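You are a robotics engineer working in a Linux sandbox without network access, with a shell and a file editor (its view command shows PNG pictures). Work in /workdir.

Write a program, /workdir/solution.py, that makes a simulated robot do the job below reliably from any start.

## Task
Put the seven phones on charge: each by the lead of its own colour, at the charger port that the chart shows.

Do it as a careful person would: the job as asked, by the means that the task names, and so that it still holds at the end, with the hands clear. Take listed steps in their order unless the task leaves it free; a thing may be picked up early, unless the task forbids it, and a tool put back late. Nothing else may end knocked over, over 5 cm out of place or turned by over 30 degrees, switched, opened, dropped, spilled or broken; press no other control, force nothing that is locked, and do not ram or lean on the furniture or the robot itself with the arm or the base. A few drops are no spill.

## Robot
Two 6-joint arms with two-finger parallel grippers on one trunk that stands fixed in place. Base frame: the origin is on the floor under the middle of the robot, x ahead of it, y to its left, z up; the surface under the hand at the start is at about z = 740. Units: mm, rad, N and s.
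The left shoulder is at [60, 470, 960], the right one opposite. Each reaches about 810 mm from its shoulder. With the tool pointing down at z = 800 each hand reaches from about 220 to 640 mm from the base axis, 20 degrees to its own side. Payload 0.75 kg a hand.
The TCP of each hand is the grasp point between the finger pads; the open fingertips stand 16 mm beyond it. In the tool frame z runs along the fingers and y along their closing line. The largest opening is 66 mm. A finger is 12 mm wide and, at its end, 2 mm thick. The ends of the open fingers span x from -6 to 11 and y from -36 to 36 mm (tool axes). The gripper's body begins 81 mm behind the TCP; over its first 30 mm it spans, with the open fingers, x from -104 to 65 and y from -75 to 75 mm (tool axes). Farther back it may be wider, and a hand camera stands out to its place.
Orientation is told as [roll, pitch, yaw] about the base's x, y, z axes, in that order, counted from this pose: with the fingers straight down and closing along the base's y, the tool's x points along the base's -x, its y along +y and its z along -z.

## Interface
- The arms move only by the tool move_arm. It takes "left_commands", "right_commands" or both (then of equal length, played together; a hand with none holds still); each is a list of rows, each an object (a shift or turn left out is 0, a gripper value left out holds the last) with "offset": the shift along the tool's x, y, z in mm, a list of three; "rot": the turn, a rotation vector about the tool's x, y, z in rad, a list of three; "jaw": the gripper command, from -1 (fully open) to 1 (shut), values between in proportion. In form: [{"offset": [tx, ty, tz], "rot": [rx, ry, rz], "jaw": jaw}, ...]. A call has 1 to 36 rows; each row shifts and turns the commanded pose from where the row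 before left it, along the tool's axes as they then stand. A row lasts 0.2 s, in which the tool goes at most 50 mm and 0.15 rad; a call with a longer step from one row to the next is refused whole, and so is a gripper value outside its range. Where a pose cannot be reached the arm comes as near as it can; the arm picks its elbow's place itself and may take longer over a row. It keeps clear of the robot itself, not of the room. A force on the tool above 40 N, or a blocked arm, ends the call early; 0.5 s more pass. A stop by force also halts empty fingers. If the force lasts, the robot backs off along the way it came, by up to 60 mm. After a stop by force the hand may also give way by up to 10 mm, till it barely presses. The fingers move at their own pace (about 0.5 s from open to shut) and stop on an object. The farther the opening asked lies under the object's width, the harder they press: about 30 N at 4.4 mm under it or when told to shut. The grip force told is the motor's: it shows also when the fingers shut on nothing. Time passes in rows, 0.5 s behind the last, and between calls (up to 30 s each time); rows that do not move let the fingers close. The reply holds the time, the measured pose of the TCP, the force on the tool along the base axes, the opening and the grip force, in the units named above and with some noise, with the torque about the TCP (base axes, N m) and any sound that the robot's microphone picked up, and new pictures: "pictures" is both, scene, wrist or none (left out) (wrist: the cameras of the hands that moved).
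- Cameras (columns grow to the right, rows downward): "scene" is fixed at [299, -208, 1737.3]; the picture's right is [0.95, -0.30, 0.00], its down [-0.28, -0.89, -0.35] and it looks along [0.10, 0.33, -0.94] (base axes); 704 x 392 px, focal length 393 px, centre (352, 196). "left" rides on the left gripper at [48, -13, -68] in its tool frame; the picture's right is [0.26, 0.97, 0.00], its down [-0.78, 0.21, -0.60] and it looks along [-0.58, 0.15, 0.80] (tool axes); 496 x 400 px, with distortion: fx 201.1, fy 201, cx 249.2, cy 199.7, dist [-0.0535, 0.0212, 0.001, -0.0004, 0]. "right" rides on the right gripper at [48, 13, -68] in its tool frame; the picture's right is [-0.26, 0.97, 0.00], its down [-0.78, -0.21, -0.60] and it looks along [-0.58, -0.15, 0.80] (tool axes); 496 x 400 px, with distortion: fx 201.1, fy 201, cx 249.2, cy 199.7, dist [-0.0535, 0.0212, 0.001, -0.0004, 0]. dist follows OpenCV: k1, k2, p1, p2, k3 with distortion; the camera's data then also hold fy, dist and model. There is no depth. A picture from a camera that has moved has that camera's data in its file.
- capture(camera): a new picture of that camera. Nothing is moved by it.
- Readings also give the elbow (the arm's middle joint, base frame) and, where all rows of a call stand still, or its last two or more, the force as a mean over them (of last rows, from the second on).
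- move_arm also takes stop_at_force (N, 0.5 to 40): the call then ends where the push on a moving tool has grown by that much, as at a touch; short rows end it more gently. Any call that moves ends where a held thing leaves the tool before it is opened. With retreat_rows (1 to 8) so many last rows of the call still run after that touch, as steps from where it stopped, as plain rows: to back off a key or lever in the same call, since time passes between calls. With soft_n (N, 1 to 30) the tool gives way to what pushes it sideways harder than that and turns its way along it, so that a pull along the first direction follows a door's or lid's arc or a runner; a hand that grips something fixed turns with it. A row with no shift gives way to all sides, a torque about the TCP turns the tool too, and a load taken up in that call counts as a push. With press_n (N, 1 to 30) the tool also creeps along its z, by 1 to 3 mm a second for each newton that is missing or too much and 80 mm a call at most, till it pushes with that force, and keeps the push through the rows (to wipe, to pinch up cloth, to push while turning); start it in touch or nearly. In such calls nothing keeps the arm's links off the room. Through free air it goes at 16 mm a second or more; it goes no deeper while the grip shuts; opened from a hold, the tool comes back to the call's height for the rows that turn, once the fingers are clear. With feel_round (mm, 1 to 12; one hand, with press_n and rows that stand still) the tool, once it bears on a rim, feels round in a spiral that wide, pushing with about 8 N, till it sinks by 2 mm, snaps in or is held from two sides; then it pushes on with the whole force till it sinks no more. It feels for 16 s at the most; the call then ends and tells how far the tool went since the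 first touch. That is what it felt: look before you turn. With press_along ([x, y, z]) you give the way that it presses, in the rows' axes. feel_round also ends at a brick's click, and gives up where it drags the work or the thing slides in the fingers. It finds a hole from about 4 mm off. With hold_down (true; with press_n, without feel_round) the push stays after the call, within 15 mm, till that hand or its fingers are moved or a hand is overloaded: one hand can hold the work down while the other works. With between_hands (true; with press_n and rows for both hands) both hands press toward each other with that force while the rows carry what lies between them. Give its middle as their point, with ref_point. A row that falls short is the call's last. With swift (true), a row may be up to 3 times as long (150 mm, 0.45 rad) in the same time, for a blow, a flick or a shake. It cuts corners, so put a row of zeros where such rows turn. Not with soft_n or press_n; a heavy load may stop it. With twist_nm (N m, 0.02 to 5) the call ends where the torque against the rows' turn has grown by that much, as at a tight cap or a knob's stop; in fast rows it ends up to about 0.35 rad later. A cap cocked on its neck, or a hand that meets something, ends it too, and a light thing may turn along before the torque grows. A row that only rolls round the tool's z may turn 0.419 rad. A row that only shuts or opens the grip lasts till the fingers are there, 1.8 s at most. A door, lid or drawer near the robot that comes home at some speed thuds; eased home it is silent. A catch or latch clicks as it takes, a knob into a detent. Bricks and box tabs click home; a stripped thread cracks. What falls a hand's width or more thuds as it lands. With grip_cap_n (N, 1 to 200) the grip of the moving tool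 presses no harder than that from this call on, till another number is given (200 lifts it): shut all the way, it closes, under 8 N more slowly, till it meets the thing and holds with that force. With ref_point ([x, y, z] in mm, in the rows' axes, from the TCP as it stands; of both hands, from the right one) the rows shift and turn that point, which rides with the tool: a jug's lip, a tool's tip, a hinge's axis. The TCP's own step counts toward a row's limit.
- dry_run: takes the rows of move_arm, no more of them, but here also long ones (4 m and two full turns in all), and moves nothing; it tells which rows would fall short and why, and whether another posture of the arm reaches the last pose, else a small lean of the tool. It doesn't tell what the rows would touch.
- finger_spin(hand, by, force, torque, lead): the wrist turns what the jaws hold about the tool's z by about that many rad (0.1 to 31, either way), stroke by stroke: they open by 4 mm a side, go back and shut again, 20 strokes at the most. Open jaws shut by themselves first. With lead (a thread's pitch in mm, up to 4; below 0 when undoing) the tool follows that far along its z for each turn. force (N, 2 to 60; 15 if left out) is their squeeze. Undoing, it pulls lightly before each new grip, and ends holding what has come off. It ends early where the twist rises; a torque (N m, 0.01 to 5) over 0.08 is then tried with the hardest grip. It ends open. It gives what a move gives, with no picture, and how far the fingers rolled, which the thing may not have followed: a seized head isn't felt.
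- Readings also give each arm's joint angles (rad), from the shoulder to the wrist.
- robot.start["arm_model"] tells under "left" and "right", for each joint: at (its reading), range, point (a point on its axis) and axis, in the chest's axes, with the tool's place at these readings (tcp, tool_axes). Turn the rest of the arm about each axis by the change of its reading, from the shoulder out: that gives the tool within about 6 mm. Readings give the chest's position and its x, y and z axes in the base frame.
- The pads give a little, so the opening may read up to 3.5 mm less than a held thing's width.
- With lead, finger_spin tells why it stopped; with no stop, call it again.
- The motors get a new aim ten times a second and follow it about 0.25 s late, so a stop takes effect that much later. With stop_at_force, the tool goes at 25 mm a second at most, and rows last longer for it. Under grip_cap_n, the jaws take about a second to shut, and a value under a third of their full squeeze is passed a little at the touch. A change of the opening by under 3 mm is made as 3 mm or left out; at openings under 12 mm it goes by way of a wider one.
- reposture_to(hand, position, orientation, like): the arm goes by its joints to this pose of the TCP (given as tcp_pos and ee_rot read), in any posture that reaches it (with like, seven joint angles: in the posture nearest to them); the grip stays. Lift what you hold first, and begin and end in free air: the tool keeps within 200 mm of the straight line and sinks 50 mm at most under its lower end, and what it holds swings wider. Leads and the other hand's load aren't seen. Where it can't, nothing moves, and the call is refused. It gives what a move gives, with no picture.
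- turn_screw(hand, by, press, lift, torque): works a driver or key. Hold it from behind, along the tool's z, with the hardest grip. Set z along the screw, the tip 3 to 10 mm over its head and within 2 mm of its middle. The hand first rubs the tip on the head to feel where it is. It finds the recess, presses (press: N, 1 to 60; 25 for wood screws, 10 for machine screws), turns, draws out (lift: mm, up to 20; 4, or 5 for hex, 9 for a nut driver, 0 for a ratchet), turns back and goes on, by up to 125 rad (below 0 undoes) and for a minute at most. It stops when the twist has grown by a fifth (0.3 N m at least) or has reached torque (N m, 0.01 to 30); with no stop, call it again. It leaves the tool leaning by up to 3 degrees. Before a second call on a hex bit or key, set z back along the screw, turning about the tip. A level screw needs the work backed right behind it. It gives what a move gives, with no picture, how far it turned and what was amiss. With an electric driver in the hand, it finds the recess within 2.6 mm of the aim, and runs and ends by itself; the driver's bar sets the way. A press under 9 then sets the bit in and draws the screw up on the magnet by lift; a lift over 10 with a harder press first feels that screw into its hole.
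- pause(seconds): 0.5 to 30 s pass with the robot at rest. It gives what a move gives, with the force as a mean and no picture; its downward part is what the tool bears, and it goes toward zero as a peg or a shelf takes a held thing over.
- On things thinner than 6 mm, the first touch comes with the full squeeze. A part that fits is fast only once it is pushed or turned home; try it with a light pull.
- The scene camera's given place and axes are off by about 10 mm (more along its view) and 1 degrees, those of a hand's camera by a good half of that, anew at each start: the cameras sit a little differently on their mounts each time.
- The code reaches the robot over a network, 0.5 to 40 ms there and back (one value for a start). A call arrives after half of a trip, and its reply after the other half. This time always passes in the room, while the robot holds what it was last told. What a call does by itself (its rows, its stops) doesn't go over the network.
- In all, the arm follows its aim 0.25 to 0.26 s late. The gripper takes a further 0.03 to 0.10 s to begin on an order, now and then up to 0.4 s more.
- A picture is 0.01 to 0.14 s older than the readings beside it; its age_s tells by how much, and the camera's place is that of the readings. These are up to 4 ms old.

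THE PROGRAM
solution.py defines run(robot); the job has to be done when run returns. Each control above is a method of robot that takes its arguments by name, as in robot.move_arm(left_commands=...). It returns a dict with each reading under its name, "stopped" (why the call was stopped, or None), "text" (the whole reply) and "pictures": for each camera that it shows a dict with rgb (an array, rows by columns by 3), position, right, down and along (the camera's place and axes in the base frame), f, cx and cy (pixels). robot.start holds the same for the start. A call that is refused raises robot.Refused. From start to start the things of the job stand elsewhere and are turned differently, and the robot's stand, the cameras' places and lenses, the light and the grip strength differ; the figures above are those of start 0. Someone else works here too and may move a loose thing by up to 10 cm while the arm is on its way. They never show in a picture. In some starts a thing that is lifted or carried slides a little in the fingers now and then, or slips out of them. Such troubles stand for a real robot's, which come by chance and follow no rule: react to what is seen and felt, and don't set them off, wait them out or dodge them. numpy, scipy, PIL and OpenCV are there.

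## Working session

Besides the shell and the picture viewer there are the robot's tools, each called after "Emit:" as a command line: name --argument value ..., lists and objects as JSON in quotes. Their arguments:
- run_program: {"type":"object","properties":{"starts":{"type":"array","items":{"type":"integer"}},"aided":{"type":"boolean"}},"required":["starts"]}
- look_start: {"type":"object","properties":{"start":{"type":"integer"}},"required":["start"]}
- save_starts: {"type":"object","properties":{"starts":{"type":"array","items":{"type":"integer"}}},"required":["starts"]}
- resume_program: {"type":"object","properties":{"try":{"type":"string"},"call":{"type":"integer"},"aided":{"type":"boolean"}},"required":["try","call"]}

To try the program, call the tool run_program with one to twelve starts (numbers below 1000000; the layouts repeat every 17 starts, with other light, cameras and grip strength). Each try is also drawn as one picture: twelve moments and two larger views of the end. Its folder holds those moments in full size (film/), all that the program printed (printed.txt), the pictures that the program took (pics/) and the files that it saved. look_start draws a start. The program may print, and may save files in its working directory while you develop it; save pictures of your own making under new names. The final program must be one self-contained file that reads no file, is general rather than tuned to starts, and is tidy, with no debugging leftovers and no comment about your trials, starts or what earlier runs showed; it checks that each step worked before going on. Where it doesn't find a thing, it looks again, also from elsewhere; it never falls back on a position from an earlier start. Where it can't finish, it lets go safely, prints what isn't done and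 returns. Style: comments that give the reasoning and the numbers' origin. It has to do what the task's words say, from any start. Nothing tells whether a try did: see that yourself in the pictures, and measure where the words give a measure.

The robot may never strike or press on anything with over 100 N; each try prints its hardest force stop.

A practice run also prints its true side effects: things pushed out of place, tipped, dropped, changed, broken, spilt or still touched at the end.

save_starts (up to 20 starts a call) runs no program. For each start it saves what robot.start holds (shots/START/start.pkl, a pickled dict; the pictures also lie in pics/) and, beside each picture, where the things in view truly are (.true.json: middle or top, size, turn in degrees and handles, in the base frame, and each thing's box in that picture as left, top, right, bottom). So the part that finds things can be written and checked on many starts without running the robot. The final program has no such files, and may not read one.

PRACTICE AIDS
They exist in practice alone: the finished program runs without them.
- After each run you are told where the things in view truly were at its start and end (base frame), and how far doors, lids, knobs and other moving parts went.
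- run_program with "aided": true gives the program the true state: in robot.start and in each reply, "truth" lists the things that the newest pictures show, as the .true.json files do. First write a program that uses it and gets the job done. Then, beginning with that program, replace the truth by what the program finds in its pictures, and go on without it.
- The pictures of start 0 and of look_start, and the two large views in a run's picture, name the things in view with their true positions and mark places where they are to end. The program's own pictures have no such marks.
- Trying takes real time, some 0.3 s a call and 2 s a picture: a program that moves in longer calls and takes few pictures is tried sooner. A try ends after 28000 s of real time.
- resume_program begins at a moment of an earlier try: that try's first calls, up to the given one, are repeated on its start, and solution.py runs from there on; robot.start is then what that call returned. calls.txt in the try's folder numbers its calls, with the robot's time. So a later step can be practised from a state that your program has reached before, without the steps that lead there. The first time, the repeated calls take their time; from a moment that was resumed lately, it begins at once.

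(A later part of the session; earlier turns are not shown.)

Emit:
run_program --starts '[204,205,206,207,208,209,210,211,212,213,214,215]' --aided false

```text
start 204: the program ran to its end; ended at 2746 s after 1384 calls; force stops 9, the hardest at 40 N; side effects: none; picture: runs/040_start204/film.png
truly, at the start (base frame, mm): red lead middle [381.0, 347.0, 742.0]; wide red plug middle [493.0, 346.0, 744.0], turned -115.0 degrees; narrow red plug middle [472.0, 306.0, 744.0], turned -115.0 degrees; white lead middle [295.0, 398.0, 742.0]; wide white plug middle [402.0, 428.0, 744.0], turned -87.0 degrees; narrow white plug middle [402.0, 381.0, 744.0], turned -87.0 degrees; green lead middle [381.0, 35.0, 742.0]; wide green plug middle [484.0, 74.0, 744.0], turned -81.0 degrees; narrow green plug middle [489.0, 28.0, 744.0], turned -81.0 degrees; yellow lead middle [301.0, 229.0, 742.0]; wide yellow plug middle [411.0, 217.0, 744.0], turned -108.0 degrees; narrow yellow plug middle [394.0, 174.0, 744.0], turned -108.0 degrees; blue lead middle [283.0, -80.0, 742.0]; wide blue plug middle [388.0, -115.0, 744.0], turned -120.0 degrees; narrow blue plug middle [363.0, -153.0, 744.0], turned -120.0 degrees; purple lead middle [369.0, -70.0, 742.0]
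truly, at the end (base frame, mm): red lead middle [452.0, 278.0, 762.0]; wide red plug middle [500.0, 182.0, 760.0], turned -91.0 degrees; narrow red plug middle [550.0, 341.0, 796.0], turned -89.0 degrees; white lead middle [442.0, 281.0, 764.0]; wide white plug middle [500.0, 228.0, 760.0], turned -90.0 degrees; narrow white plug middle [550.0, 258.0, 795.0], turned -90.0 degrees; green lead middle [450.0, 128.0, 758.0]; wide green plug middle [500.0, 44.0, 760.0], turned -91.0 degrees; narrow green plug middle [550.0, 174.0, 796.0], turned -90.0 degrees; yellow lead middle [435.0, 90.0, 761.0]; wide yellow plug middle [500.0, 136.0, 760.0], turned -90.0 degrees; narrow yellow plug middle [549.0, 91.0, 795.0], turned -96.0 degrees; blue lead middle [430.0, 26.0, 758.0]; wide blue plug middle [500.0, 90.0, 760.0], turned -90.0 degrees; narrow blue plug middle [550.0, 6.0, 795.0], turned -92.0 degrees; purple lead middle [444.0, -87.0, 758.0]
The narrow purple plug: the fingers are 6.8 mm apart, which is not the plug's width.
The narrow purple plug: the fingers are 6.8 mm apart, which is not the plug's width.
The narrow purple plug: the fingers are 6.8 mm apart, which is not the plug's width.
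The narrow purple plug: the fingers are 6.8 mm apart, which is not the plug's width.
The narrow purple plug: the fingers are 6.8 mm apart, which is not the plug's width.
The narrow purple plug: the fingers are 6.8 mm apart, which is not the plug's width.
The narrow purple plug: the fingers are 6.8 mm apart, which is not the plug's width.
The narrow purple plug: the fingers are 6.8 mm apart, which is not the plug's width.
The narrow purple plug: the fingers are 6.8 mm apart, which is not the plug's width.
The narrow purple plug: the fingers are 6.8 mm apart, which is not the plug's width.
The wide purple plug: the plug is not where it was seen.
The wide purple plug: the fingers are 7.9 mm apart, which is not the plug's width.
The wide purple plug: the fingers are 8.6 mm apart, which is not the plug's width.
The wide purple plug: the plug is not where it was seen.
The wide purple plug: the fingers are 6.8 mm apart, which is not the plug's width.
While laying the plug down, the right hand stopped short.
All seven phones are on charge.

start 205: the program ran to its end; ended at 1290 s after 748 calls; force stops 4, the hardest at 40 N; side effects: none; picture: runs/040_start205/film.png
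truly, at the start (base frame, mm): red lead middle [412.0, 334.0, 744.0]; wide red plug middle [520.0, 365.0, 744.0], turned -105.0 degrees; narrow red plug middle [506.0, 321.0, 744.0], turned -105.0 degrees; white lead middle [333.0, 344.0, 742.0]; wide white plug middle [427.0, 402.0, 744.0], turned -70.0 degrees; narrow white plug middle [440.0, 358.0, 744.0], turned -70.0 degrees; green lead middle [287.0, 57.0, 742.0]; wide green plug middle [388.0, 99.0, 744.0], turned -80.0 degrees; narrow green plug middle [395.0, 54.0, 744.0], turned -80.0 degrees; yellow lead middle [304.0, 218.0, 742.0]; wide yellow plug middle [412.0, 239.0, 744.0], turned -91.0 degrees; narrow yellow plug middle [409.0, 193.0, 744.0], turned -91.0 degrees; blue lead middle [276.0, -42.0, 742.0]; wide blue plug middle [379.0, -81.0, 744.0], turned -123.0 degrees; narrow blue plug middle [352.0, -118.0, 744.0], turned -123.0 degrees; purple lead middle [371.0, 59.0, 746.0]
truly, at the end (base frame, mm): red lead middle [452.0, 273.0, 762.0]; wide red plug middle [500.0, 182.0, 760.0], turned -91.0 degrees; narrow red plug middle [550.0, 342.0, 796.0], turned -88.0 degrees; white lead middle [441.0, 279.0, 764.0]; wide white plug middle [501.0, 228.0, 760.0], turned -90.0 degrees; narrow white plug middle [550.0, 258.0, 796.0], turned -90.0 degrees; green lead middle [450.0, 129.0, 760.0]; wide green plug middle [500.0, 44.0, 760.0], turned -91.0 degrees; narrow green plug middle [550.0, 174.0, 796.0], turned -91.0 degrees; yellow lead middle [430.0, 85.0, 762.0]; wide yellow plug middle [501.0, 136.0, 760.0], turned -90.0 degrees; narrow yellow plug middle [550.0, 90.0, 795.0], turned -90.0 degrees; blue lead middle [428.0, 29.0, 759.0]; wide blue plug middle [500.0, 90.0, 760.0], turned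 -90.0 degrees; narrow blue plug middle [550.0, 6.0, 795.0], turned -91.0 degrees; purple lead middle [433.0, -93.0, 764.0]
All seven phones are on charge.

start 206: the program ran to its end; ended at 1466 s after 802 calls; force stops 5, the hardest at 40 N; side effects: none; picture: runs/040_start206/film.png
truly, at the start (base frame, mm): red lead middle [339.0, 298.0, 742.0]; wide red plug middle [449.0, 303.0, 744.0], turned -99.0 degrees; narrow red plug middle [440.0, 258.0, 744.0], turned -99.0 degrees; white lead middle [412.0, 377.0, 742.0]; wide white plug middle [485.0, 460.0, 744.0], turned -54.0 degrees; narrow white plug middle [511.0, 422.0, 744.0], turned -54.0 degrees; green lead middle [379.0, 160.0, 743.0]; wide green plug middle [488.0, 155.0, 744.0], turned -104.0 degrees; narrow green plug middle [475.0, 111.0, 744.0], turned -102.0 degrees; yellow lead middle [286.0, 169.0, 743.0]; wide yellow plug middle [395.0, 201.0, 744.0], turned -84.0 degrees; narrow yellow plug middle [390.0, 155.0, 744.0], turned -85.0 degrees; blue lead middle [305.0, -130.0, 742.0]; wide blue plug middle [401.0, -78.0, 744.0], turned -74.0 degrees; narrow blue plug middle [412.0, -123.0, 744.0], turned -74.0 degrees; purple lead middle [295.0, -28.0, 742.0]
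truly, at the end (base frame, mm): red lead middle [448.0, 275.0, 762.0]; wide red plug middle [500.0, 182.0, 760.0], turned -90.0 degrees; narrow red plug middle [550.0, 342.0, 795.0], turned -89.0 degrees; white lead middle [442.0, 281.0, 764.0]; wide white plug middle [500.0, 228.0, 760.0], turned -90.0 degrees; narrow white plug middle [550.0, 258.0, 796.0], turned -90.0 degrees; green lead middle [446.0, 125.0, 757.0]; wide green plug middle [500.0, 44.0, 760.0], turned -90.0 degrees; narrow green plug middle [550.0, 174.0, 795.0], turned -90.0 degrees; yellow lead middle [444.0, 92.0, 756.0]; wide yellow plug middle [500.0, 136.0, 760.0], turned -91.0 degrees; narrow yellow plug middle [550.0, 90.0, 795.0], turned -90.0 degrees; blue lead middle [429.0, 25.0, 758.0]; wide blue plug middle [500.0, 89.0, 759.0], turned -89.0 degrees; narrow blue plug middle [550.0, 6.0, 795.0], turned -90.0 degrees; purple lead middle [431.0, -94.0, 763.0]
The narrow yellow plug: stopped in row 5 (left hand): the held thing left the tool; the commanded pose is now the measured one.
All seven phones are on charge.

start 207: the program ran to its end; ended at 2095 s after 1083 calls; force stops 6, the hardest at 42 N; side effects: none; picture: runs/040_start207/film.png
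truly, at the start (base frame, mm): red lead middle [431.0, 340.0, 742.0]; wide red plug middle [521.0, 403.0, 744.0], turned -67.0 degrees; narrow red plug middle [537.0, 359.0, 744.0], turned -67.0 degrees; white lead middle [415.0, 501.0, 742.0]; narrow white plug middle [512.0, 454.0, 744.0], turned -104.0 degrees; green lead middle [332.0, 153.0, 742.0]; wide green plug middle [435.0, 172.0, 744.0], turned -94.0 degrees; narrow green plug middle [442.0, 132.0, 744.0], turned -95.0 degrees; yellow lead middle [374.0, 223.0, 742.0]; wide yellow plug middle [471.0, 279.0, 744.0], turned -67.0 degrees; narrow yellow plug middle [479.0, 236.0, 744.0], turned -73.0 degrees; blue lead middle [409.0, -72.0, 742.0]; wide blue plug middle [511.0, -113.0, 744.0], turned -124.0 degrees; narrow blue plug middle [484.0, -150.0, 744.0], turned -124.0 degrees; purple lead middle [381.0, 38.0, 742.0]; wide purple plug middle [479.0, 88.0, 744.0], turned -75.0 degrees
truly, at the end (base frame, mm): red lead middle [448.0, 324.0, 761.0]; wide red plug middle [500.0, 232.0, 760.0], turned -91.0 degrees; narrow red plug middle [550.0, 391.0, 795.0], turned -88.0 degrees; white lead middle [440.0, 330.0, 764.0]; wide white plug middle [500.0, 278.0, 760.0], turned -91.0 degrees; narrow white plug middle [550.0, 308.0, 795.0], turned -90.0 degrees; green lead middle [485.0, 142.0, 780.0]; wide green plug middle [500.0, 94.0, 760.0], turned 89.0 degrees; narrow green plug middle [550.0, 224.0, 795.0], turned -89.0 degrees; yellow lead middle [434.0, 145.0, 756.0]; wide yellow plug middle [500.0, 186.0, 760.0], turned -90.0 degrees; narrow yellow plug middle [550.0, 140.0, 795.0], turned -91.0 degrees; blue lead middle [432.0, 77.0, 757.0]; wide blue plug middle [500.0, 140.0, 760.0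], turned -90.0 degrees; narrow blue plug middle [550.0, 56.0, 796.0], turned -91.0 degrees; purple lead middle [431.0, -40.0, 761.0]
The narrow green plug: the plug cannot be made out between the fingers.
The narrow green plug: the plug cannot be made out between the fingers.
The narrow green plug: the fingers are 6.8 mm apart, which is not the plug's width.
The narrow green plug: the fingers are 6.8 mm apart, which is not the plug's width.
The narrow green plug: the fingers are 6.8 mm apart, which is not the plug's width.
The narrow green plug: the fingers are 6.8 mm apart, which is not the plug's width.
The narrow green plug: the fingers are 6.8 mm apart, which is not the plug's width.
The narrow green plug: the fingers are 6.8 mm apart, which is not the plug's width.
The wide green plug: the fingers are 7.8 mm apart, which is not the plug's width.
The wide green plug: stopped in row 2 (left hand): the force on the tool passed its limit at 42 N (the readings are from after the stop); the commanded pose is now the measured one.
The wide green plug: the fingers are 7.8 mm apart, which is not the plug's width.
All seven phones are on charge.

start 208: the program ran to its end; ended at 1647 s after 863 calls; force stops 2, the hardest at 40 N; side effects: none; picture: runs/040_start208/film.png
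truly, at the start (base frame, mm): red lead middle [314.0, 289.0, 744.0]; wide red plug middle [409.0, 346.0, 745.0], turned -72.0 degrees; narrow red plug middle [422.0, 297.0, 744.0], turned -71.0 degrees; white lead middle [276.0, 388.0, 742.0]; wide white plug middle [347.0, 472.0, 744.0], turned -53.0 degrees; narrow white plug middle [374.0, 434.0, 744.0], turned -53.0 degrees; green lead middle [391.0, 71.0, 743.0]; wide green plug middle [470.0, 147.0, 744.0], turned -59.0 degrees; narrow green plug middle [492.0, 107.0, 744.0], turned -59.0 degrees; yellow lead middle [368.0, 282.0, 742.0]; wide yellow plug middle [470.0, 241.0, 744.0], turned -123.0 degrees; narrow yellow plug middle [443.0, 204.0, 744.0], turned -124.0 degrees; blue lead middle [285.0, -118.0, 742.0]; wide blue plug middle [370.0, -48.0, 744.0], turned -62.0 degrees; narrow blue plug middle [389.0, -89.0, 744.0], turned -62.0 degrees; purple lead middle [362.0, 37.0, 743.0]
truly, at the end (base frame, mm): red lead middle [448.0, 325.0, 761.0]; wide red plug middle [500.0, 232.0, 760.0], turned -90.0 degrees; narrow red plug middle [550.0, 392.0, 795.0], turned -90.0 degrees; white lead middle [441.0, 330.0, 763.0]; wide white plug middle [500.0, 278.0, 760.0], turned -90.0 degrees; narrow white plug middle [550.0, 308.0, 795.0], turned -90.0 degrees; green lead middle [470.0, 124.0, 759.0]; wide green plug middle [500.0, 94.0, 760.0], turned -90.0 degrees; narrow green plug middle [550.0, 224.0, 795.0], turned -90.0 degrees; yellow lead middle [429.0, 137.0, 762.0]; wide yellow plug middle [500.0, 186.0, 760.0], turned -90.0 degrees; narrow yellow plug middle [550.0, 140.0, 795.0], turned -90.0 degrees; blue lead middle [431.0, 79.0, 758.0]; wide blue plug middle [500.0, 140.0, 760.0],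 turned -90.0 degrees; narrow blue plug middle [550.0, 56.0, 796.0], turned -92.0 degrees; purple lead middle [428.0, -41.0, 762.0]
The narrow green plug: the fingers are 7.8 mm apart, which is not the plug's width.
All seven phones are on charge.

start 209: the program ran to its end; ended at 1434 s after 810 calls; force stops 6, the hardest at 42 N; side effects: none; picture: runs/040_start209/film.png
truly, at the start (base frame, mm): red lead middle [407.0, 319.0, 744.0]; wide red plug middle [498.0, 376.0, 744.0], turned -103.0 degrees; narrow red plug middle [486.0, 332.0, 744.0], turned -103.0 degrees; white lead middle [320.0, 286.0, 742.0]; wide white plug middle [417.0, 340.0, 744.0], turned -73.0 degrees; narrow white plug middle [428.0, 295.0, 744.0], turned -73.0 degrees; green lead middle [277.0, 87.0, 742.0]; wide green plug middle [387.0, 96.0, 744.0], turned -97.0 degrees; narrow green plug middle [378.0, 51.0, 744.0], turned -97.0 degrees; yellow lead middle [279.0, 150.0, 742.0]; wide yellow plug middle [386.0, 176.0, 744.0], turned -88.0 degrees; narrow yellow plug middle [385.0, 130.0, 744.0], turned -88.0 degrees; blue lead middle [376.0, -104.0, 742.0]; wide blue plug middle [481.0, -72.0, 744.0], turned -85.0 degrees; narrow blue plug middle [483.0, -118.0, 744.0], turned -85.0 degrees; purple lead middle [407.0, 50.0, 742.0]
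truly, at the end (base frame, mm): red lead middle [457.0, 270.0, 762.0]; wide red plug middle [500.0, 182.0, 760.0], turned -91.0 degrees; narrow red plug middle [550.0, 342.0, 795.0], turned -90.0 degrees; white lead middle [451.0, 286.0, 767.0]; wide white plug middle [500.0, 228.0, 760.0], turned -89.0 degrees; narrow white plug middle [550.0, 258.0, 795.0], turned -91.0 degrees; green lead middle [444.0, 129.0, 762.0]; wide green plug middle [500.0, 44.0, 760.0], turned -91.0 degrees; narrow green plug middle [550.0, 174.0, 795.0], turned -89.0 degrees; yellow lead middle [429.0, 86.0, 761.0]; wide yellow plug middle [500.0, 136.0, 760.0], turned -91.0 degrees; narrow yellow plug middle [550.0, 90.0, 795.0], turned -90.0 degrees; blue lead middle [429.0, 26.0, 757.0]; wide blue plug middle [500.0, 90.0, 760.0], turned -90.0 degrees; narrow blue plug middle [550.0, 7.0, 795.0], turned -93.0 degrees; purple lead middle [495.0, -115.0, 770.0]
The narrow green plug: the fingers are too far forward for the plug to go home.
All seven phones are on charge.

start 210: the program ran to its end; ended at 1656 s after 891 calls; force stops 4, the hardest at 40 N; side effects: none; picture: runs/040_start210/film.png
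truly, at the start (base frame, mm): red lead middle [377.0, 193.0, 743.0]; wide red plug middle [484.0, 220.0, 744.0], turned -88.0 degrees; narrow red plug middle [482.0, 174.0, 744.0], turned -88.0 degrees; white lead middle [364.0, 414.0, 742.0]; wide white plug middle [462.0, 466.0, 744.0], turned -74.0 degrees; narrow white plug middle [472.0, 421.0, 744.0], turned -74.0 degrees; green lead middle [326.0, 59.0, 742.0]; wide green plug middle [431.0, 93.0, 744.0], turned -84.0 degrees; narrow green plug middle [434.0, 47.0, 744.0], turned -84.0 degrees; yellow lead middle [302.0, 206.0, 743.0]; wide yellow plug middle [411.0, 198.0, 745.0], turned -107.0 degrees; narrow yellow plug middle [396.0, 151.0, 744.0], turned -112.0 degrees; blue lead middle [411.0, -187.0, 746.0]; wide blue plug middle [513.0, -150.0, 744.0], turned -82.0 degrees; narrow blue plug middle [517.0, -196.0, 744.0], turned -82.0 degrees; purple lead middle [320.0, -63.0, 742.0]
truly, at the end (base frame, mm): red lead middle [450.0, 275.0, 762.0]; wide red plug middle [500.0, 182.0, 760.0], turned -91.0 degrees; narrow red plug middle [550.0, 342.0, 795.0], turned -88.0 degrees; white lead middle [442.0, 281.0, 765.0]; wide white plug middle [500.0, 228.0, 760.0], turned -90.0 degrees; narrow white plug middle [550.0, 258.0, 796.0], turned -90.0 degrees; green lead middle [443.0, 130.0, 760.0]; wide green plug middle [500.0, 44.0, 760.0], turned -92.0 degrees; narrow green plug middle [550.0, 174.0, 795.0], turned -90.0 degrees; yellow lead middle [435.0, 78.0, 763.0]; wide yellow plug middle [500.0, 136.0, 760.0], turned -90.0 degrees; narrow yellow plug middle [550.0, 90.0, 795.0], turned -91.0 degrees; blue lead middle [445.0, 22.0, 752.0]; wide blue plug middle [500.0, 90.0, 760.0], turned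 -90.0 degrees; narrow blue plug middle [550.0, 6.0, 795.0], turned -90.0 degrees; purple lead middle [432.0, -93.0, 761.0]
All seven phones are on charge.

start 211: the program ran to its end; ended at 1421 s after 802 calls; force stops 5, the hardest at 40 N; side effects: none; picture: runs/040_start211/film.png
truly, at the start (base frame, mm): red lead middle [273.0, 314.0, 742.0]; wide red plug middle [381.0, 294.0, 744.0], turned -113.0 degrees; narrow red plug middle [361.0, 252.0, 744.0], turned -113.0 degrees; white lead middle [389.0, 362.0, 742.0]; wide white plug middle [475.0, 430.0, 744.0], turned -64.0 degrees; narrow white plug middle [494.0, 388.0, 744.0], turned -64.0 degrees; green lead middle [348.0, 129.0, 742.0]; wide green plug middle [458.0, 124.0, 744.0], turned -104.0 degrees; narrow green plug middle [445.0, 80.0, 744.0], turned -104.0 degrees; yellow lead middle [264.0, 212.0, 743.0]; wide yellow plug middle [370.0, 177.0, 744.0], turned -120.0 degrees; narrow yellow plug middle [342.0, 139.0, 744.0], turned -119.0 degrees; blue lead middle [264.0, -111.0, 742.0]; wide blue plug middle [367.0, -72.0, 744.0], turned -81.0 degrees; narrow blue plug middle [371.0, -117.0, 744.0], turned -81.0 degrees; purple lead middle [333.0, -38.0, 742.0]
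truly, at the end (base frame, mm): red lead middle [449.0, 275.0, 761.0]; wide red plug middle [500.0, 182.0, 760.0], turned -90.0 degrees; narrow red plug middle [550.0, 342.0, 795.0], turned -89.0 degrees; white lead middle [442.0, 282.0, 764.0]; wide white plug middle [500.0, 228.0, 760.0], turned -90.0 degrees; narrow white plug middle [550.0, 258.0, 795.0], turned -90.0 degrees; green lead middle [444.0, 130.0, 759.0]; wide green plug middle [500.0, 45.0, 760.0], turned -92.0 degrees; narrow green plug middle [550.0, 174.0, 795.0], turned -88.0 degrees; yellow lead middle [429.0, 85.0, 762.0]; wide yellow plug middle [500.0, 136.0, 760.0], turned -90.0 degrees; narrow yellow plug middle [550.0, 90.0, 795.0], turned -89.0 degrees; blue lead middle [427.0, 30.0, 759.0]; wide blue plug middle [500.0, 90.0, 760.0], turned -89.0 degrees; narrow blue plug middle [549.0, 8.0, 795.0], turned -98.0 degrees; purple lead middle [431.0, -93.0, 763.0]
The narrow green plug: the fingers are 0.0 mm apart, which is not the plug's width.
All seven phones are on charge.

start 212: the program ran to its end; ended at 1283 s after 716 calls; force stops 3, the hardest at 40 N; side effects: none; picture: runs/040_start212/film.png
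truly, at the start (base frame, mm): red lead middle [250.0, 216.0, 742.0]; wide red plug middle [326.0, 295.0, 744.0], turned -56.0 degrees; narrow red plug middle [350.0, 256.0, 744.0], turned -56.0 degrees; white lead middle [345.0, 347.0, 742.0]; wide white plug middle [452.0, 372.0, 744.0], turned -89.0 degrees; narrow white plug middle [451.0, 326.0, 744.0], turned -89.0 degrees; green lead middle [278.0, 82.0, 742.0]; wide green plug middle [380.0, 123.0, 744.0], turned -80.0 degrees; narrow green plug middle [385.0, 78.0, 744.0], turned -80.0 degrees; yellow lead middle [356.0, 119.0, 743.0]; wide yellow plug middle [463.0, 148.0, 744.0], turned -88.0 degrees; narrow yellow plug middle [463.0, 102.0, 744.0], turned -88.0 degrees; blue lead middle [284.0, -134.0, 742.0]; wide blue plug middle [382.0, -85.0, 744.0], turned -76.0 degrees; narrow blue plug middle [391.0, -130.0, 744.0], turned -76.0 degrees; purple lead middle [288.0, -60.0, 742.0]
truly, at the end (base frame, mm): red lead middle [448.0, 274.0, 762.0]; wide red plug middle [500.0, 182.0, 760.0], turned -90.0 degrees; narrow red plug middle [550.0, 341.0, 796.0], turned -88.0 degrees; white lead middle [440.0, 279.0, 764.0]; wide white plug middle [500.0, 228.0, 760.0], turned -90.0 degrees; narrow white plug middle [550.0, 258.0, 796.0], turned -90.0 degrees; green lead middle [441.0, 129.0, 765.0]; wide green plug middle [500.0, 44.0, 760.0], turned -92.0 degrees; narrow green plug middle [550.0, 174.0, 795.0], turned -89.0 degrees; yellow lead middle [441.0, 93.0, 753.0]; wide yellow plug middle [500.0, 136.0, 760.0], turned -90.0 degrees; narrow yellow plug middle [550.0, 90.0, 795.0], turned -92.0 degrees; blue lead middle [427.0, 30.0, 761.0]; wide blue plug middle [500.0, 90.0, 760.0], turned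 -90.0 degrees; narrow blue plug middle [550.0, 6.0, 795.0], turned -92.0 degrees; purple lead middle [432.0, -95.0, 761.0]
All seven phones are on charge.

start 213: the program ran to its end; ended at 1567 s after 861 calls; force stops 7, the hardest at 40 N; side effects: none; picture: runs/040_start213/film.png
truly, at the start (base frame, mm): red lead middle [283.0, 310.0, 742.0]; wide red plug middle [389.0, 282.0, 744.0], turned -117.0 degrees; narrow red plug middle [366.0, 242.0, 744.0], turned -117.0 degrees; white lead middle [397.0, 444.0, 742.0]; wide white plug middle [505.0, 420.0, 744.0], turned -114.0 degrees; narrow white plug middle [484.0, 379.0, 744.0], turned -114.0 degrees; green lead middle [298.0, 120.0, 743.0]; wide green plug middle [407.0, 99.0, 744.0], turned -113.0 degrees; narrow green plug middle [387.0, 58.0, 744.0], turned -113.0 degrees; yellow lead middle [340.0, 195.0, 742.0]; wide yellow plug middle [450.0, 206.0, 744.0], turned -97.0 degrees; narrow yellow plug middle [442.0, 160.0, 744.0], turned -97.0 degrees; blue lead middle [382.0, -2.0, 742.0]; wide blue plug middle [483.0, -45.0, 744.0], turned -125.0 degrees; narrow blue plug middle [455.0, -81.0, 744.0], turned -125.0 degrees; purple lead middle [367.0, 114.0, 742.0]
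truly, at the end (base frame, mm): red lead middle [446.0, 276.0, 765.0]; wide red plug middle [500.0, 182.0, 760.0], turned -91.0 degrees; narrow red plug middle [550.0, 342.0, 795.0], turned -89.0 degrees; white lead middle [429.0, 260.0, 765.0]; wide white plug middle [500.0, 228.0, 760.0], turned -92.0 degrees; narrow white plug middle [550.0, 258.0, 795.0], turned -91.0 degrees; green lead middle [439.0, 117.0, 758.0]; wide green plug middle [500.0, 44.0, 760.0], turned -91.0 degrees; narrow green plug middle [549.0, 172.0, 795.0], turned -83.0 degrees; yellow lead middle [430.0, 82.0, 765.0]; wide yellow plug middle [500.0, 136.0, 760.0], turned -90.0 degrees; narrow yellow plug middle [550.0, 90.0, 795.0], turned -89.0 degrees; blue lead middle [428.0, 29.0, 759.0]; wide blue plug middle [500.0, 90.0, 760.0], turned -90.0 degrees; narrow blue plug middle [550.0, 6.0, 795.0], turned -92.0 degrees; purple lead middle [437.0, -99.0, 761.0]
All seven phones are on charge.

start 214: the program ran to its end; ended at 1232 s after 722 calls; force stops 4, the hardest at 40 N; side effects: none; picture: runs/040_start214/film.png
truly, at the start (base frame, mm): red lead middle [363.0, 332.0, 742.0]; wide red plug middle [473.0, 332.0, 744.0], turned -102.0 degrees; narrow red plug middle [461.0, 288.0, 744.0], turned -102.0 degrees; white lead middle [427.0, 419.0, 742.0]; wide white plug middle [534.0, 446.0, 744.0], turned -88.0 degrees; narrow white plug middle [533.0, 400.0, 744.0], turned -88.0 degrees; green lead middle [367.0, 113.0, 742.0]; wide green plug middle [476.0, 96.0, 744.0], turned -111.0 degrees; narrow green plug middle [458.0, 54.0, 744.0], turned -111.0 degrees; yellow lead middle [350.0, 248.0, 742.0]; wide yellow plug middle [455.0,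 215.0, 744.0], turned -120.0 degrees; narrow yellow plug middle [430.0, 176.0, 744.0], turned -120.0 degrees; blue lead middle [367.0, -112.0, 742.0]; wide blue plug middle [476.0, -101.0, 744.0], turned -97.0 degrees; narrow blue plug middle [469.0, -146.0, 744.0], turned -97.0 degrees; purple lead middle [355.0, -32.0, 742.0]
truly, at the end (base frame, mm): red lead middle [449.0, 275.0, 761.0]; wide red plug middle [500.0, 182.0, 760.0], turned -90.0 degrees; narrow red plug middle [550.0, 342.0, 795.0], turned -90.0 degrees; white lead middle [442.0, 282.0, 765.0]; wide white plug middle [500.0, 228.0, 760.0], turned -91.0 degrees; narrow white plug middle [550.0, 258.0, 795.0], turned -90.0 degrees; green lead middle [450.0, 129.0, 759.0]; wide green plug middle [500.0, 44.0, 760.0], turned -91.0 degrees; narrow green plug middle [550.0, 174.0, 796.0], turned -91.0 degrees; yellow lead middle [430.0, 85.0, 762.0]; wide yellow plug middle [500.0, 136.0, 760.0], turned -90.0 degrees; narrow yellow plug middle [550.0, 90.0, 795.0], turned -90.0 degrees; blue lead middle [430.0, 28.0, 758.0]; wide blue plug middle [500.0, 90.0, 760.0], turned -90.0 degrees; narrow blue plug middle [550.0, 6.0, 795.0], turned -92.0 degrees; purple lead middle [431.0, -92.0, 761.0]
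The wide orange plug: the fingers shut on something else than the plug alone.
All seven phones are on charge.

start 215: the program ran to its end; ended at 1354 s after 753 calls; force stops 3, the hardest at 40 N; side effects: none; picture: runs/040_start215/film.png
truly, at the start (base frame, mm): red lead middle [245.0, 255.0, 742.0]; wide red plug middle [320.0, 335.0, 744.0], turned -56.0 degrees; narrow red plug middle [345.0, 295.0, 744.0], turned -56.0 degrees; white lead middle [344.0, 435.0, 742.0]; wide white plug middle [423.0, 512.0, 744.0], turned -58.0 degrees; narrow white plug middle [446.0, 472.0, 744.0], turned -58.0 degrees; green lead middle [325.0, 171.0, 742.0]; wide green plug middle [436.0, 166.0, 744.0], turned -105.0 degrees; narrow green plug middle [422.0, 122.0, 744.0], turned -105.0 degrees; yellow lead middle [367.0, 298.0, 744.0]; wide yellow plug middle [461.0, 263.0, 744.0], turned -123.0 degrees; narrow yellow plug middle [433.0, 226.0, 744.0], turned -123.0 degrees; blue lead middle [352.0, -109.0, 742.0]; wide blue plug middle [433.0, -35.0, 744.0], turned -60.0 degrees; narrow blue plug middle [454.0, -76.0, 744.0], turned -60.0 degrees; purple lead middle [358.0, 58.0, 742.0]
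truly, at the end (base frame, mm): red lead middle [447.0, 324.0, 762.0]; wide red plug middle [500.0, 232.0, 760.0], turned -90.0 degrees; narrow red plug middle [550.0, 391.0, 796.0], turned -88.0 degrees; white lead middle [441.0, 331.0, 764.0]; wide white plug middle [500.0, 278.0, 760.0], turned -91.0 degrees; narrow white plug middle [550.0, 308.0, 795.0], turned -91.0 degrees; green lead middle [452.0, 179.0, 757.0]; wide green plug middle [500.0, 94.0, 760.0], turned -90.0 degrees; narrow green plug middle [550.0, 224.0, 796.0], turned -90.0 degrees; yellow lead middle [433.0, 151.0, 761.0]; wide yellow plug middle [500.0, 186.0, 760.0], turned -90.0 degrees; narrow yellow plug middle [550.0, 140.0, 795.0], turned -90.0 degrees; blue lead middle [429.0, 84.0, 759.0]; wide blue plug middle [500.0, 140.0, 760.0], turned -90.0 degrees; narrow blue plug middle [550.0, 56.0, 795.0], turned -91.0 degrees; purple lead middle [425.0, -25.0, 767.0]
All seven phones are on charge.
```

```bash
cd /workdir; ls runs/040_start204 runs/040_start204/film; ls runs/040_start204/pics | tail -8; tail -30 runs/040_start205/calls.txt | cut -c1-160; cat dev/pics.py; cat dev/mos.py
```

```text
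runs/040_start204:
calls.txt
film
film.png
pics
printed.txt
solution.py

runs/040_start204/film:
00_0s.png
01_75s.png
02_126s.png
03_250s.png
04_485s.png
05_741s.png
06_913s.png
07_1254s.png
08_1712s.png
09_2220s.png
10_2462s.png
11_2746s.png
970_right.json
970_right.png
983_right.json
983_right.png
985_right.json
985_right.png
986_right.json
986_right.png
719 1237.2 s move_arm
720 1238.5 s move_arm
721 1239.9 s move_arm
722 1241.2 s move_arm
723 1242.3 s move_arm
724 1243.4 s move_arm
725 1244.5 s move_arm
726 1245.6 s move_arm
727 1246.8 s move_arm
728 1247.9 s move_arm
729 1249.0 s move_arm
730 1250.9 s move_arm
731 1252.2 s move_arm
732 1253.7 s move_arm
733 1255.9 s move_arm
734 1258.0 s move_arm
735 1260.0 s move_arm
736 1262.1 s move_arm
737 1263.9 s move_arm
738 1268.7 s move_arm
739 1272.7 s move_arm
740 1274.7 s move_arm
741 1276.5 s move_arm
742 1278.4 s move_arm
743 1280.2 s move_arm
744 1281.8 s move_arm
745 1283.4 s move_arm
746 1285.2 s move_arm
747 1287.0 s move_arm
748 1290.4 s move_arm
exec(open('/workdir/dev/lib.py').read())
# run cols scale calls...
cols=int(sys.argv[2]);sc=float(sys.argv[3]);_,logs=load(sys.argv[1]);ims=[]
for n in map(int,sys.argv[4:]):
    l=[l for l in logs if l['n']<=n and l['r']['pictures']][-1]
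    for k,p in l['r']['pictures'].items():
        im=rgb(p)[:,:,::-1]
        if k!='scene': im=im[::-1,::-1]
        im=cv2.resize(im,(int(496*sc),int(400*sc)),interpolation=cv2.INTER_CUBIC);cv2.putText(im,str(l['n']),(3,16),0,.6,(0,255,255),1);ims.append(im)
grid(ims,cols,'/workdir/v/a.png')
import sys,glob,cv2,numpy as np
# cols scale run:call,call ... (first mosaic at or after each call)
cols=int(sys.argv[1]);sc=float(sys.argv[2]);ims=[]
for a in sys.argv[3:]:
    r,cs=a.split(':');fs=sorted(glob.glob('/workdir/runs/'+r.replace('_','_start')+'/mos/*.png'))
    for f in (fs if cs=='' else [next((f for f in fs if int(f[-8:-4])>=int(c)),fs[-1]) for c in cs.split(',')]):
        im=cv2.imread(f);cv2.putText(im,r,(100,390),0,.8,(255,255,255),2)
        ims.append(cv2.resize(im,None,fx=sc,fy=sc,interpolation=cv2.INTER_AREA))
while len(ims)%cols: ims.append(np.zeros_like(ims[0]))
cv2.imwrite('/workdir/v/a.png',np.vstack([np.hstack(ims[i:i+cols]) for i in range(0,len(ims),cols)]))
```

View /workdir/runs/040_start204/film.png

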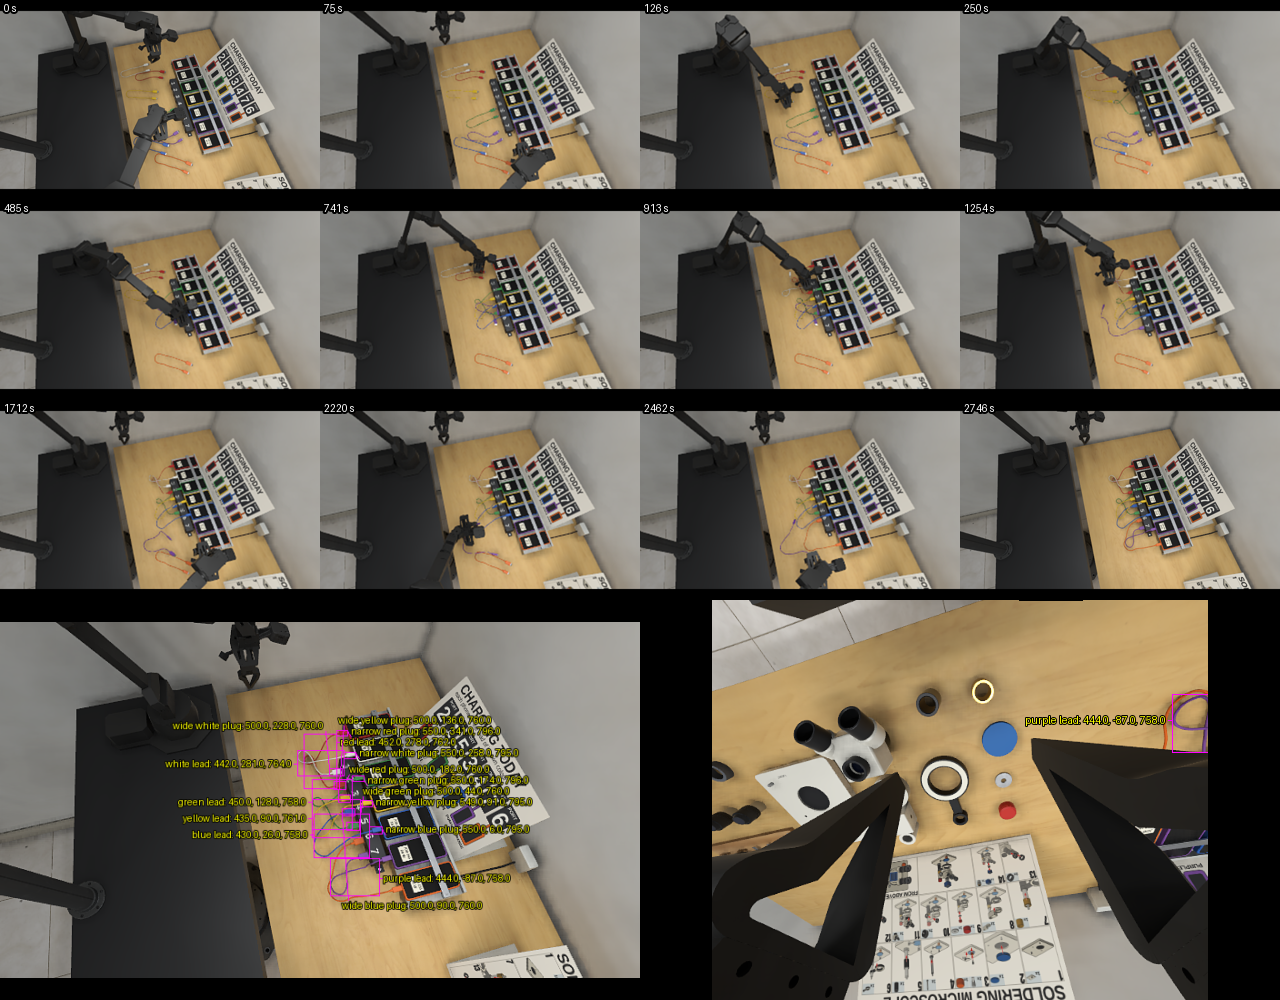

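```bash
cd /workdir && for s in 204 205 209; do ls runs/040_start$s/pics/*.png | xargs -n1 basename | sort -n | tail -18 | tr '\n' ' '; echo; ls runs/040_start$s/pics/*.png | wc -l; done; cat runs/040_start205/pics/$(ls runs/040_start205/pics | grep json | sort -n | tail -1)
```

```text
1419_left.png 1421_left.png 1422_left.png 1423_left.png 1445_right.png 1446_right.png 1447_right.png 1448_right.png 1449_right.png 1451_left.png 1452_left.png 1454_left.png 1455_left.png 1456_left.png 1457_left.png 1458_left.png 1459_left.png 1460_left.png 
440
760_right.png 761_right.png 769_right.png 770_right.png 794_right.png 795_right.png 796_right.png 797_right.png 798_right.png 800_left.png 801_left.png 802_left.png 803_left.png 804_left.png 805_left.png 806_left.png 807_left.png 808_left.png 
197
825_right.png 826_right.png 834_right.png 835_right.png 858_right.png 859_right.png 860_right.png 861_right.png 862_right.png 864_left.png 865_left.png 866_left.png 867_left.png 868_left.png 869_left.png 870_left.png 871_left.png 872_left.png 
221
{"position": [543.1, 346.8, 930.2], "right": [-0.3308, 0.943, -0.034], "down": [0.871, 0.3191, 0.3735], "along": [0.3631, 0.094, -0.927], "f": 201.1, "cx": 249.2, "cy": 199.7, "fy": 201.0, "dist": [-0.0535, 0.0212, 0.001, -0.0004, 0], "model": "radial", "age_s": 0.034}
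```

```bash
cd /workdir && cat > dev/last.py <<'E'
import sys,glob,cv2,numpy as np,os
# run starts...: the first four pictures of the last review (narrow orange, narrow purple, wide purple, wide orange)
rows=[]
for s in sys.argv[2:]:
    fs=sorted(glob.glob(f'/workdir/runs/{sys.argv[1]}_start{s}/pics/*.png'),key=lambda f:int(os.path.basename(f).split('_')[0]))
    k=max(i for i,f in enumerate(fs) if 'right' in f); num=lambda f:int(os.path.basename(f).split('_')[0])
    j=k
    while 'right' in fs[j-1] and num(fs[j])-num(fs[j-1])==1: j-=1
    ims=[]
    for f in fs[j:k+1][:4]:
        im=cv2.imread(f)[::-1,::-1][120:280,150:350]
        im=cv2.resize(im,None,fx=2,fy=2,interpolation=cv2.INTER_CUBIC)
        cv2.putText(im,f'{s} {num(f)}',(3,16),0,.55,(0,255,255),1);ims.append(im)
    while len(ims)<4: ims.append(np.zeros_like(ims[0]))
    rows.append(np.hstack(ims))
cv2.imwrite('/workdir/v/a.png',np.vstack(rows))
E
python dev/last.py 040 204 205 206 207; cp v/a.png v/l1.png; python dev/last.py 040 208 209 210 211; cp v/a.png v/l2.png; python dev/last.py 040 212 213 214 215; cp v/a.png v/l3.png
```

```text
(no output)
```

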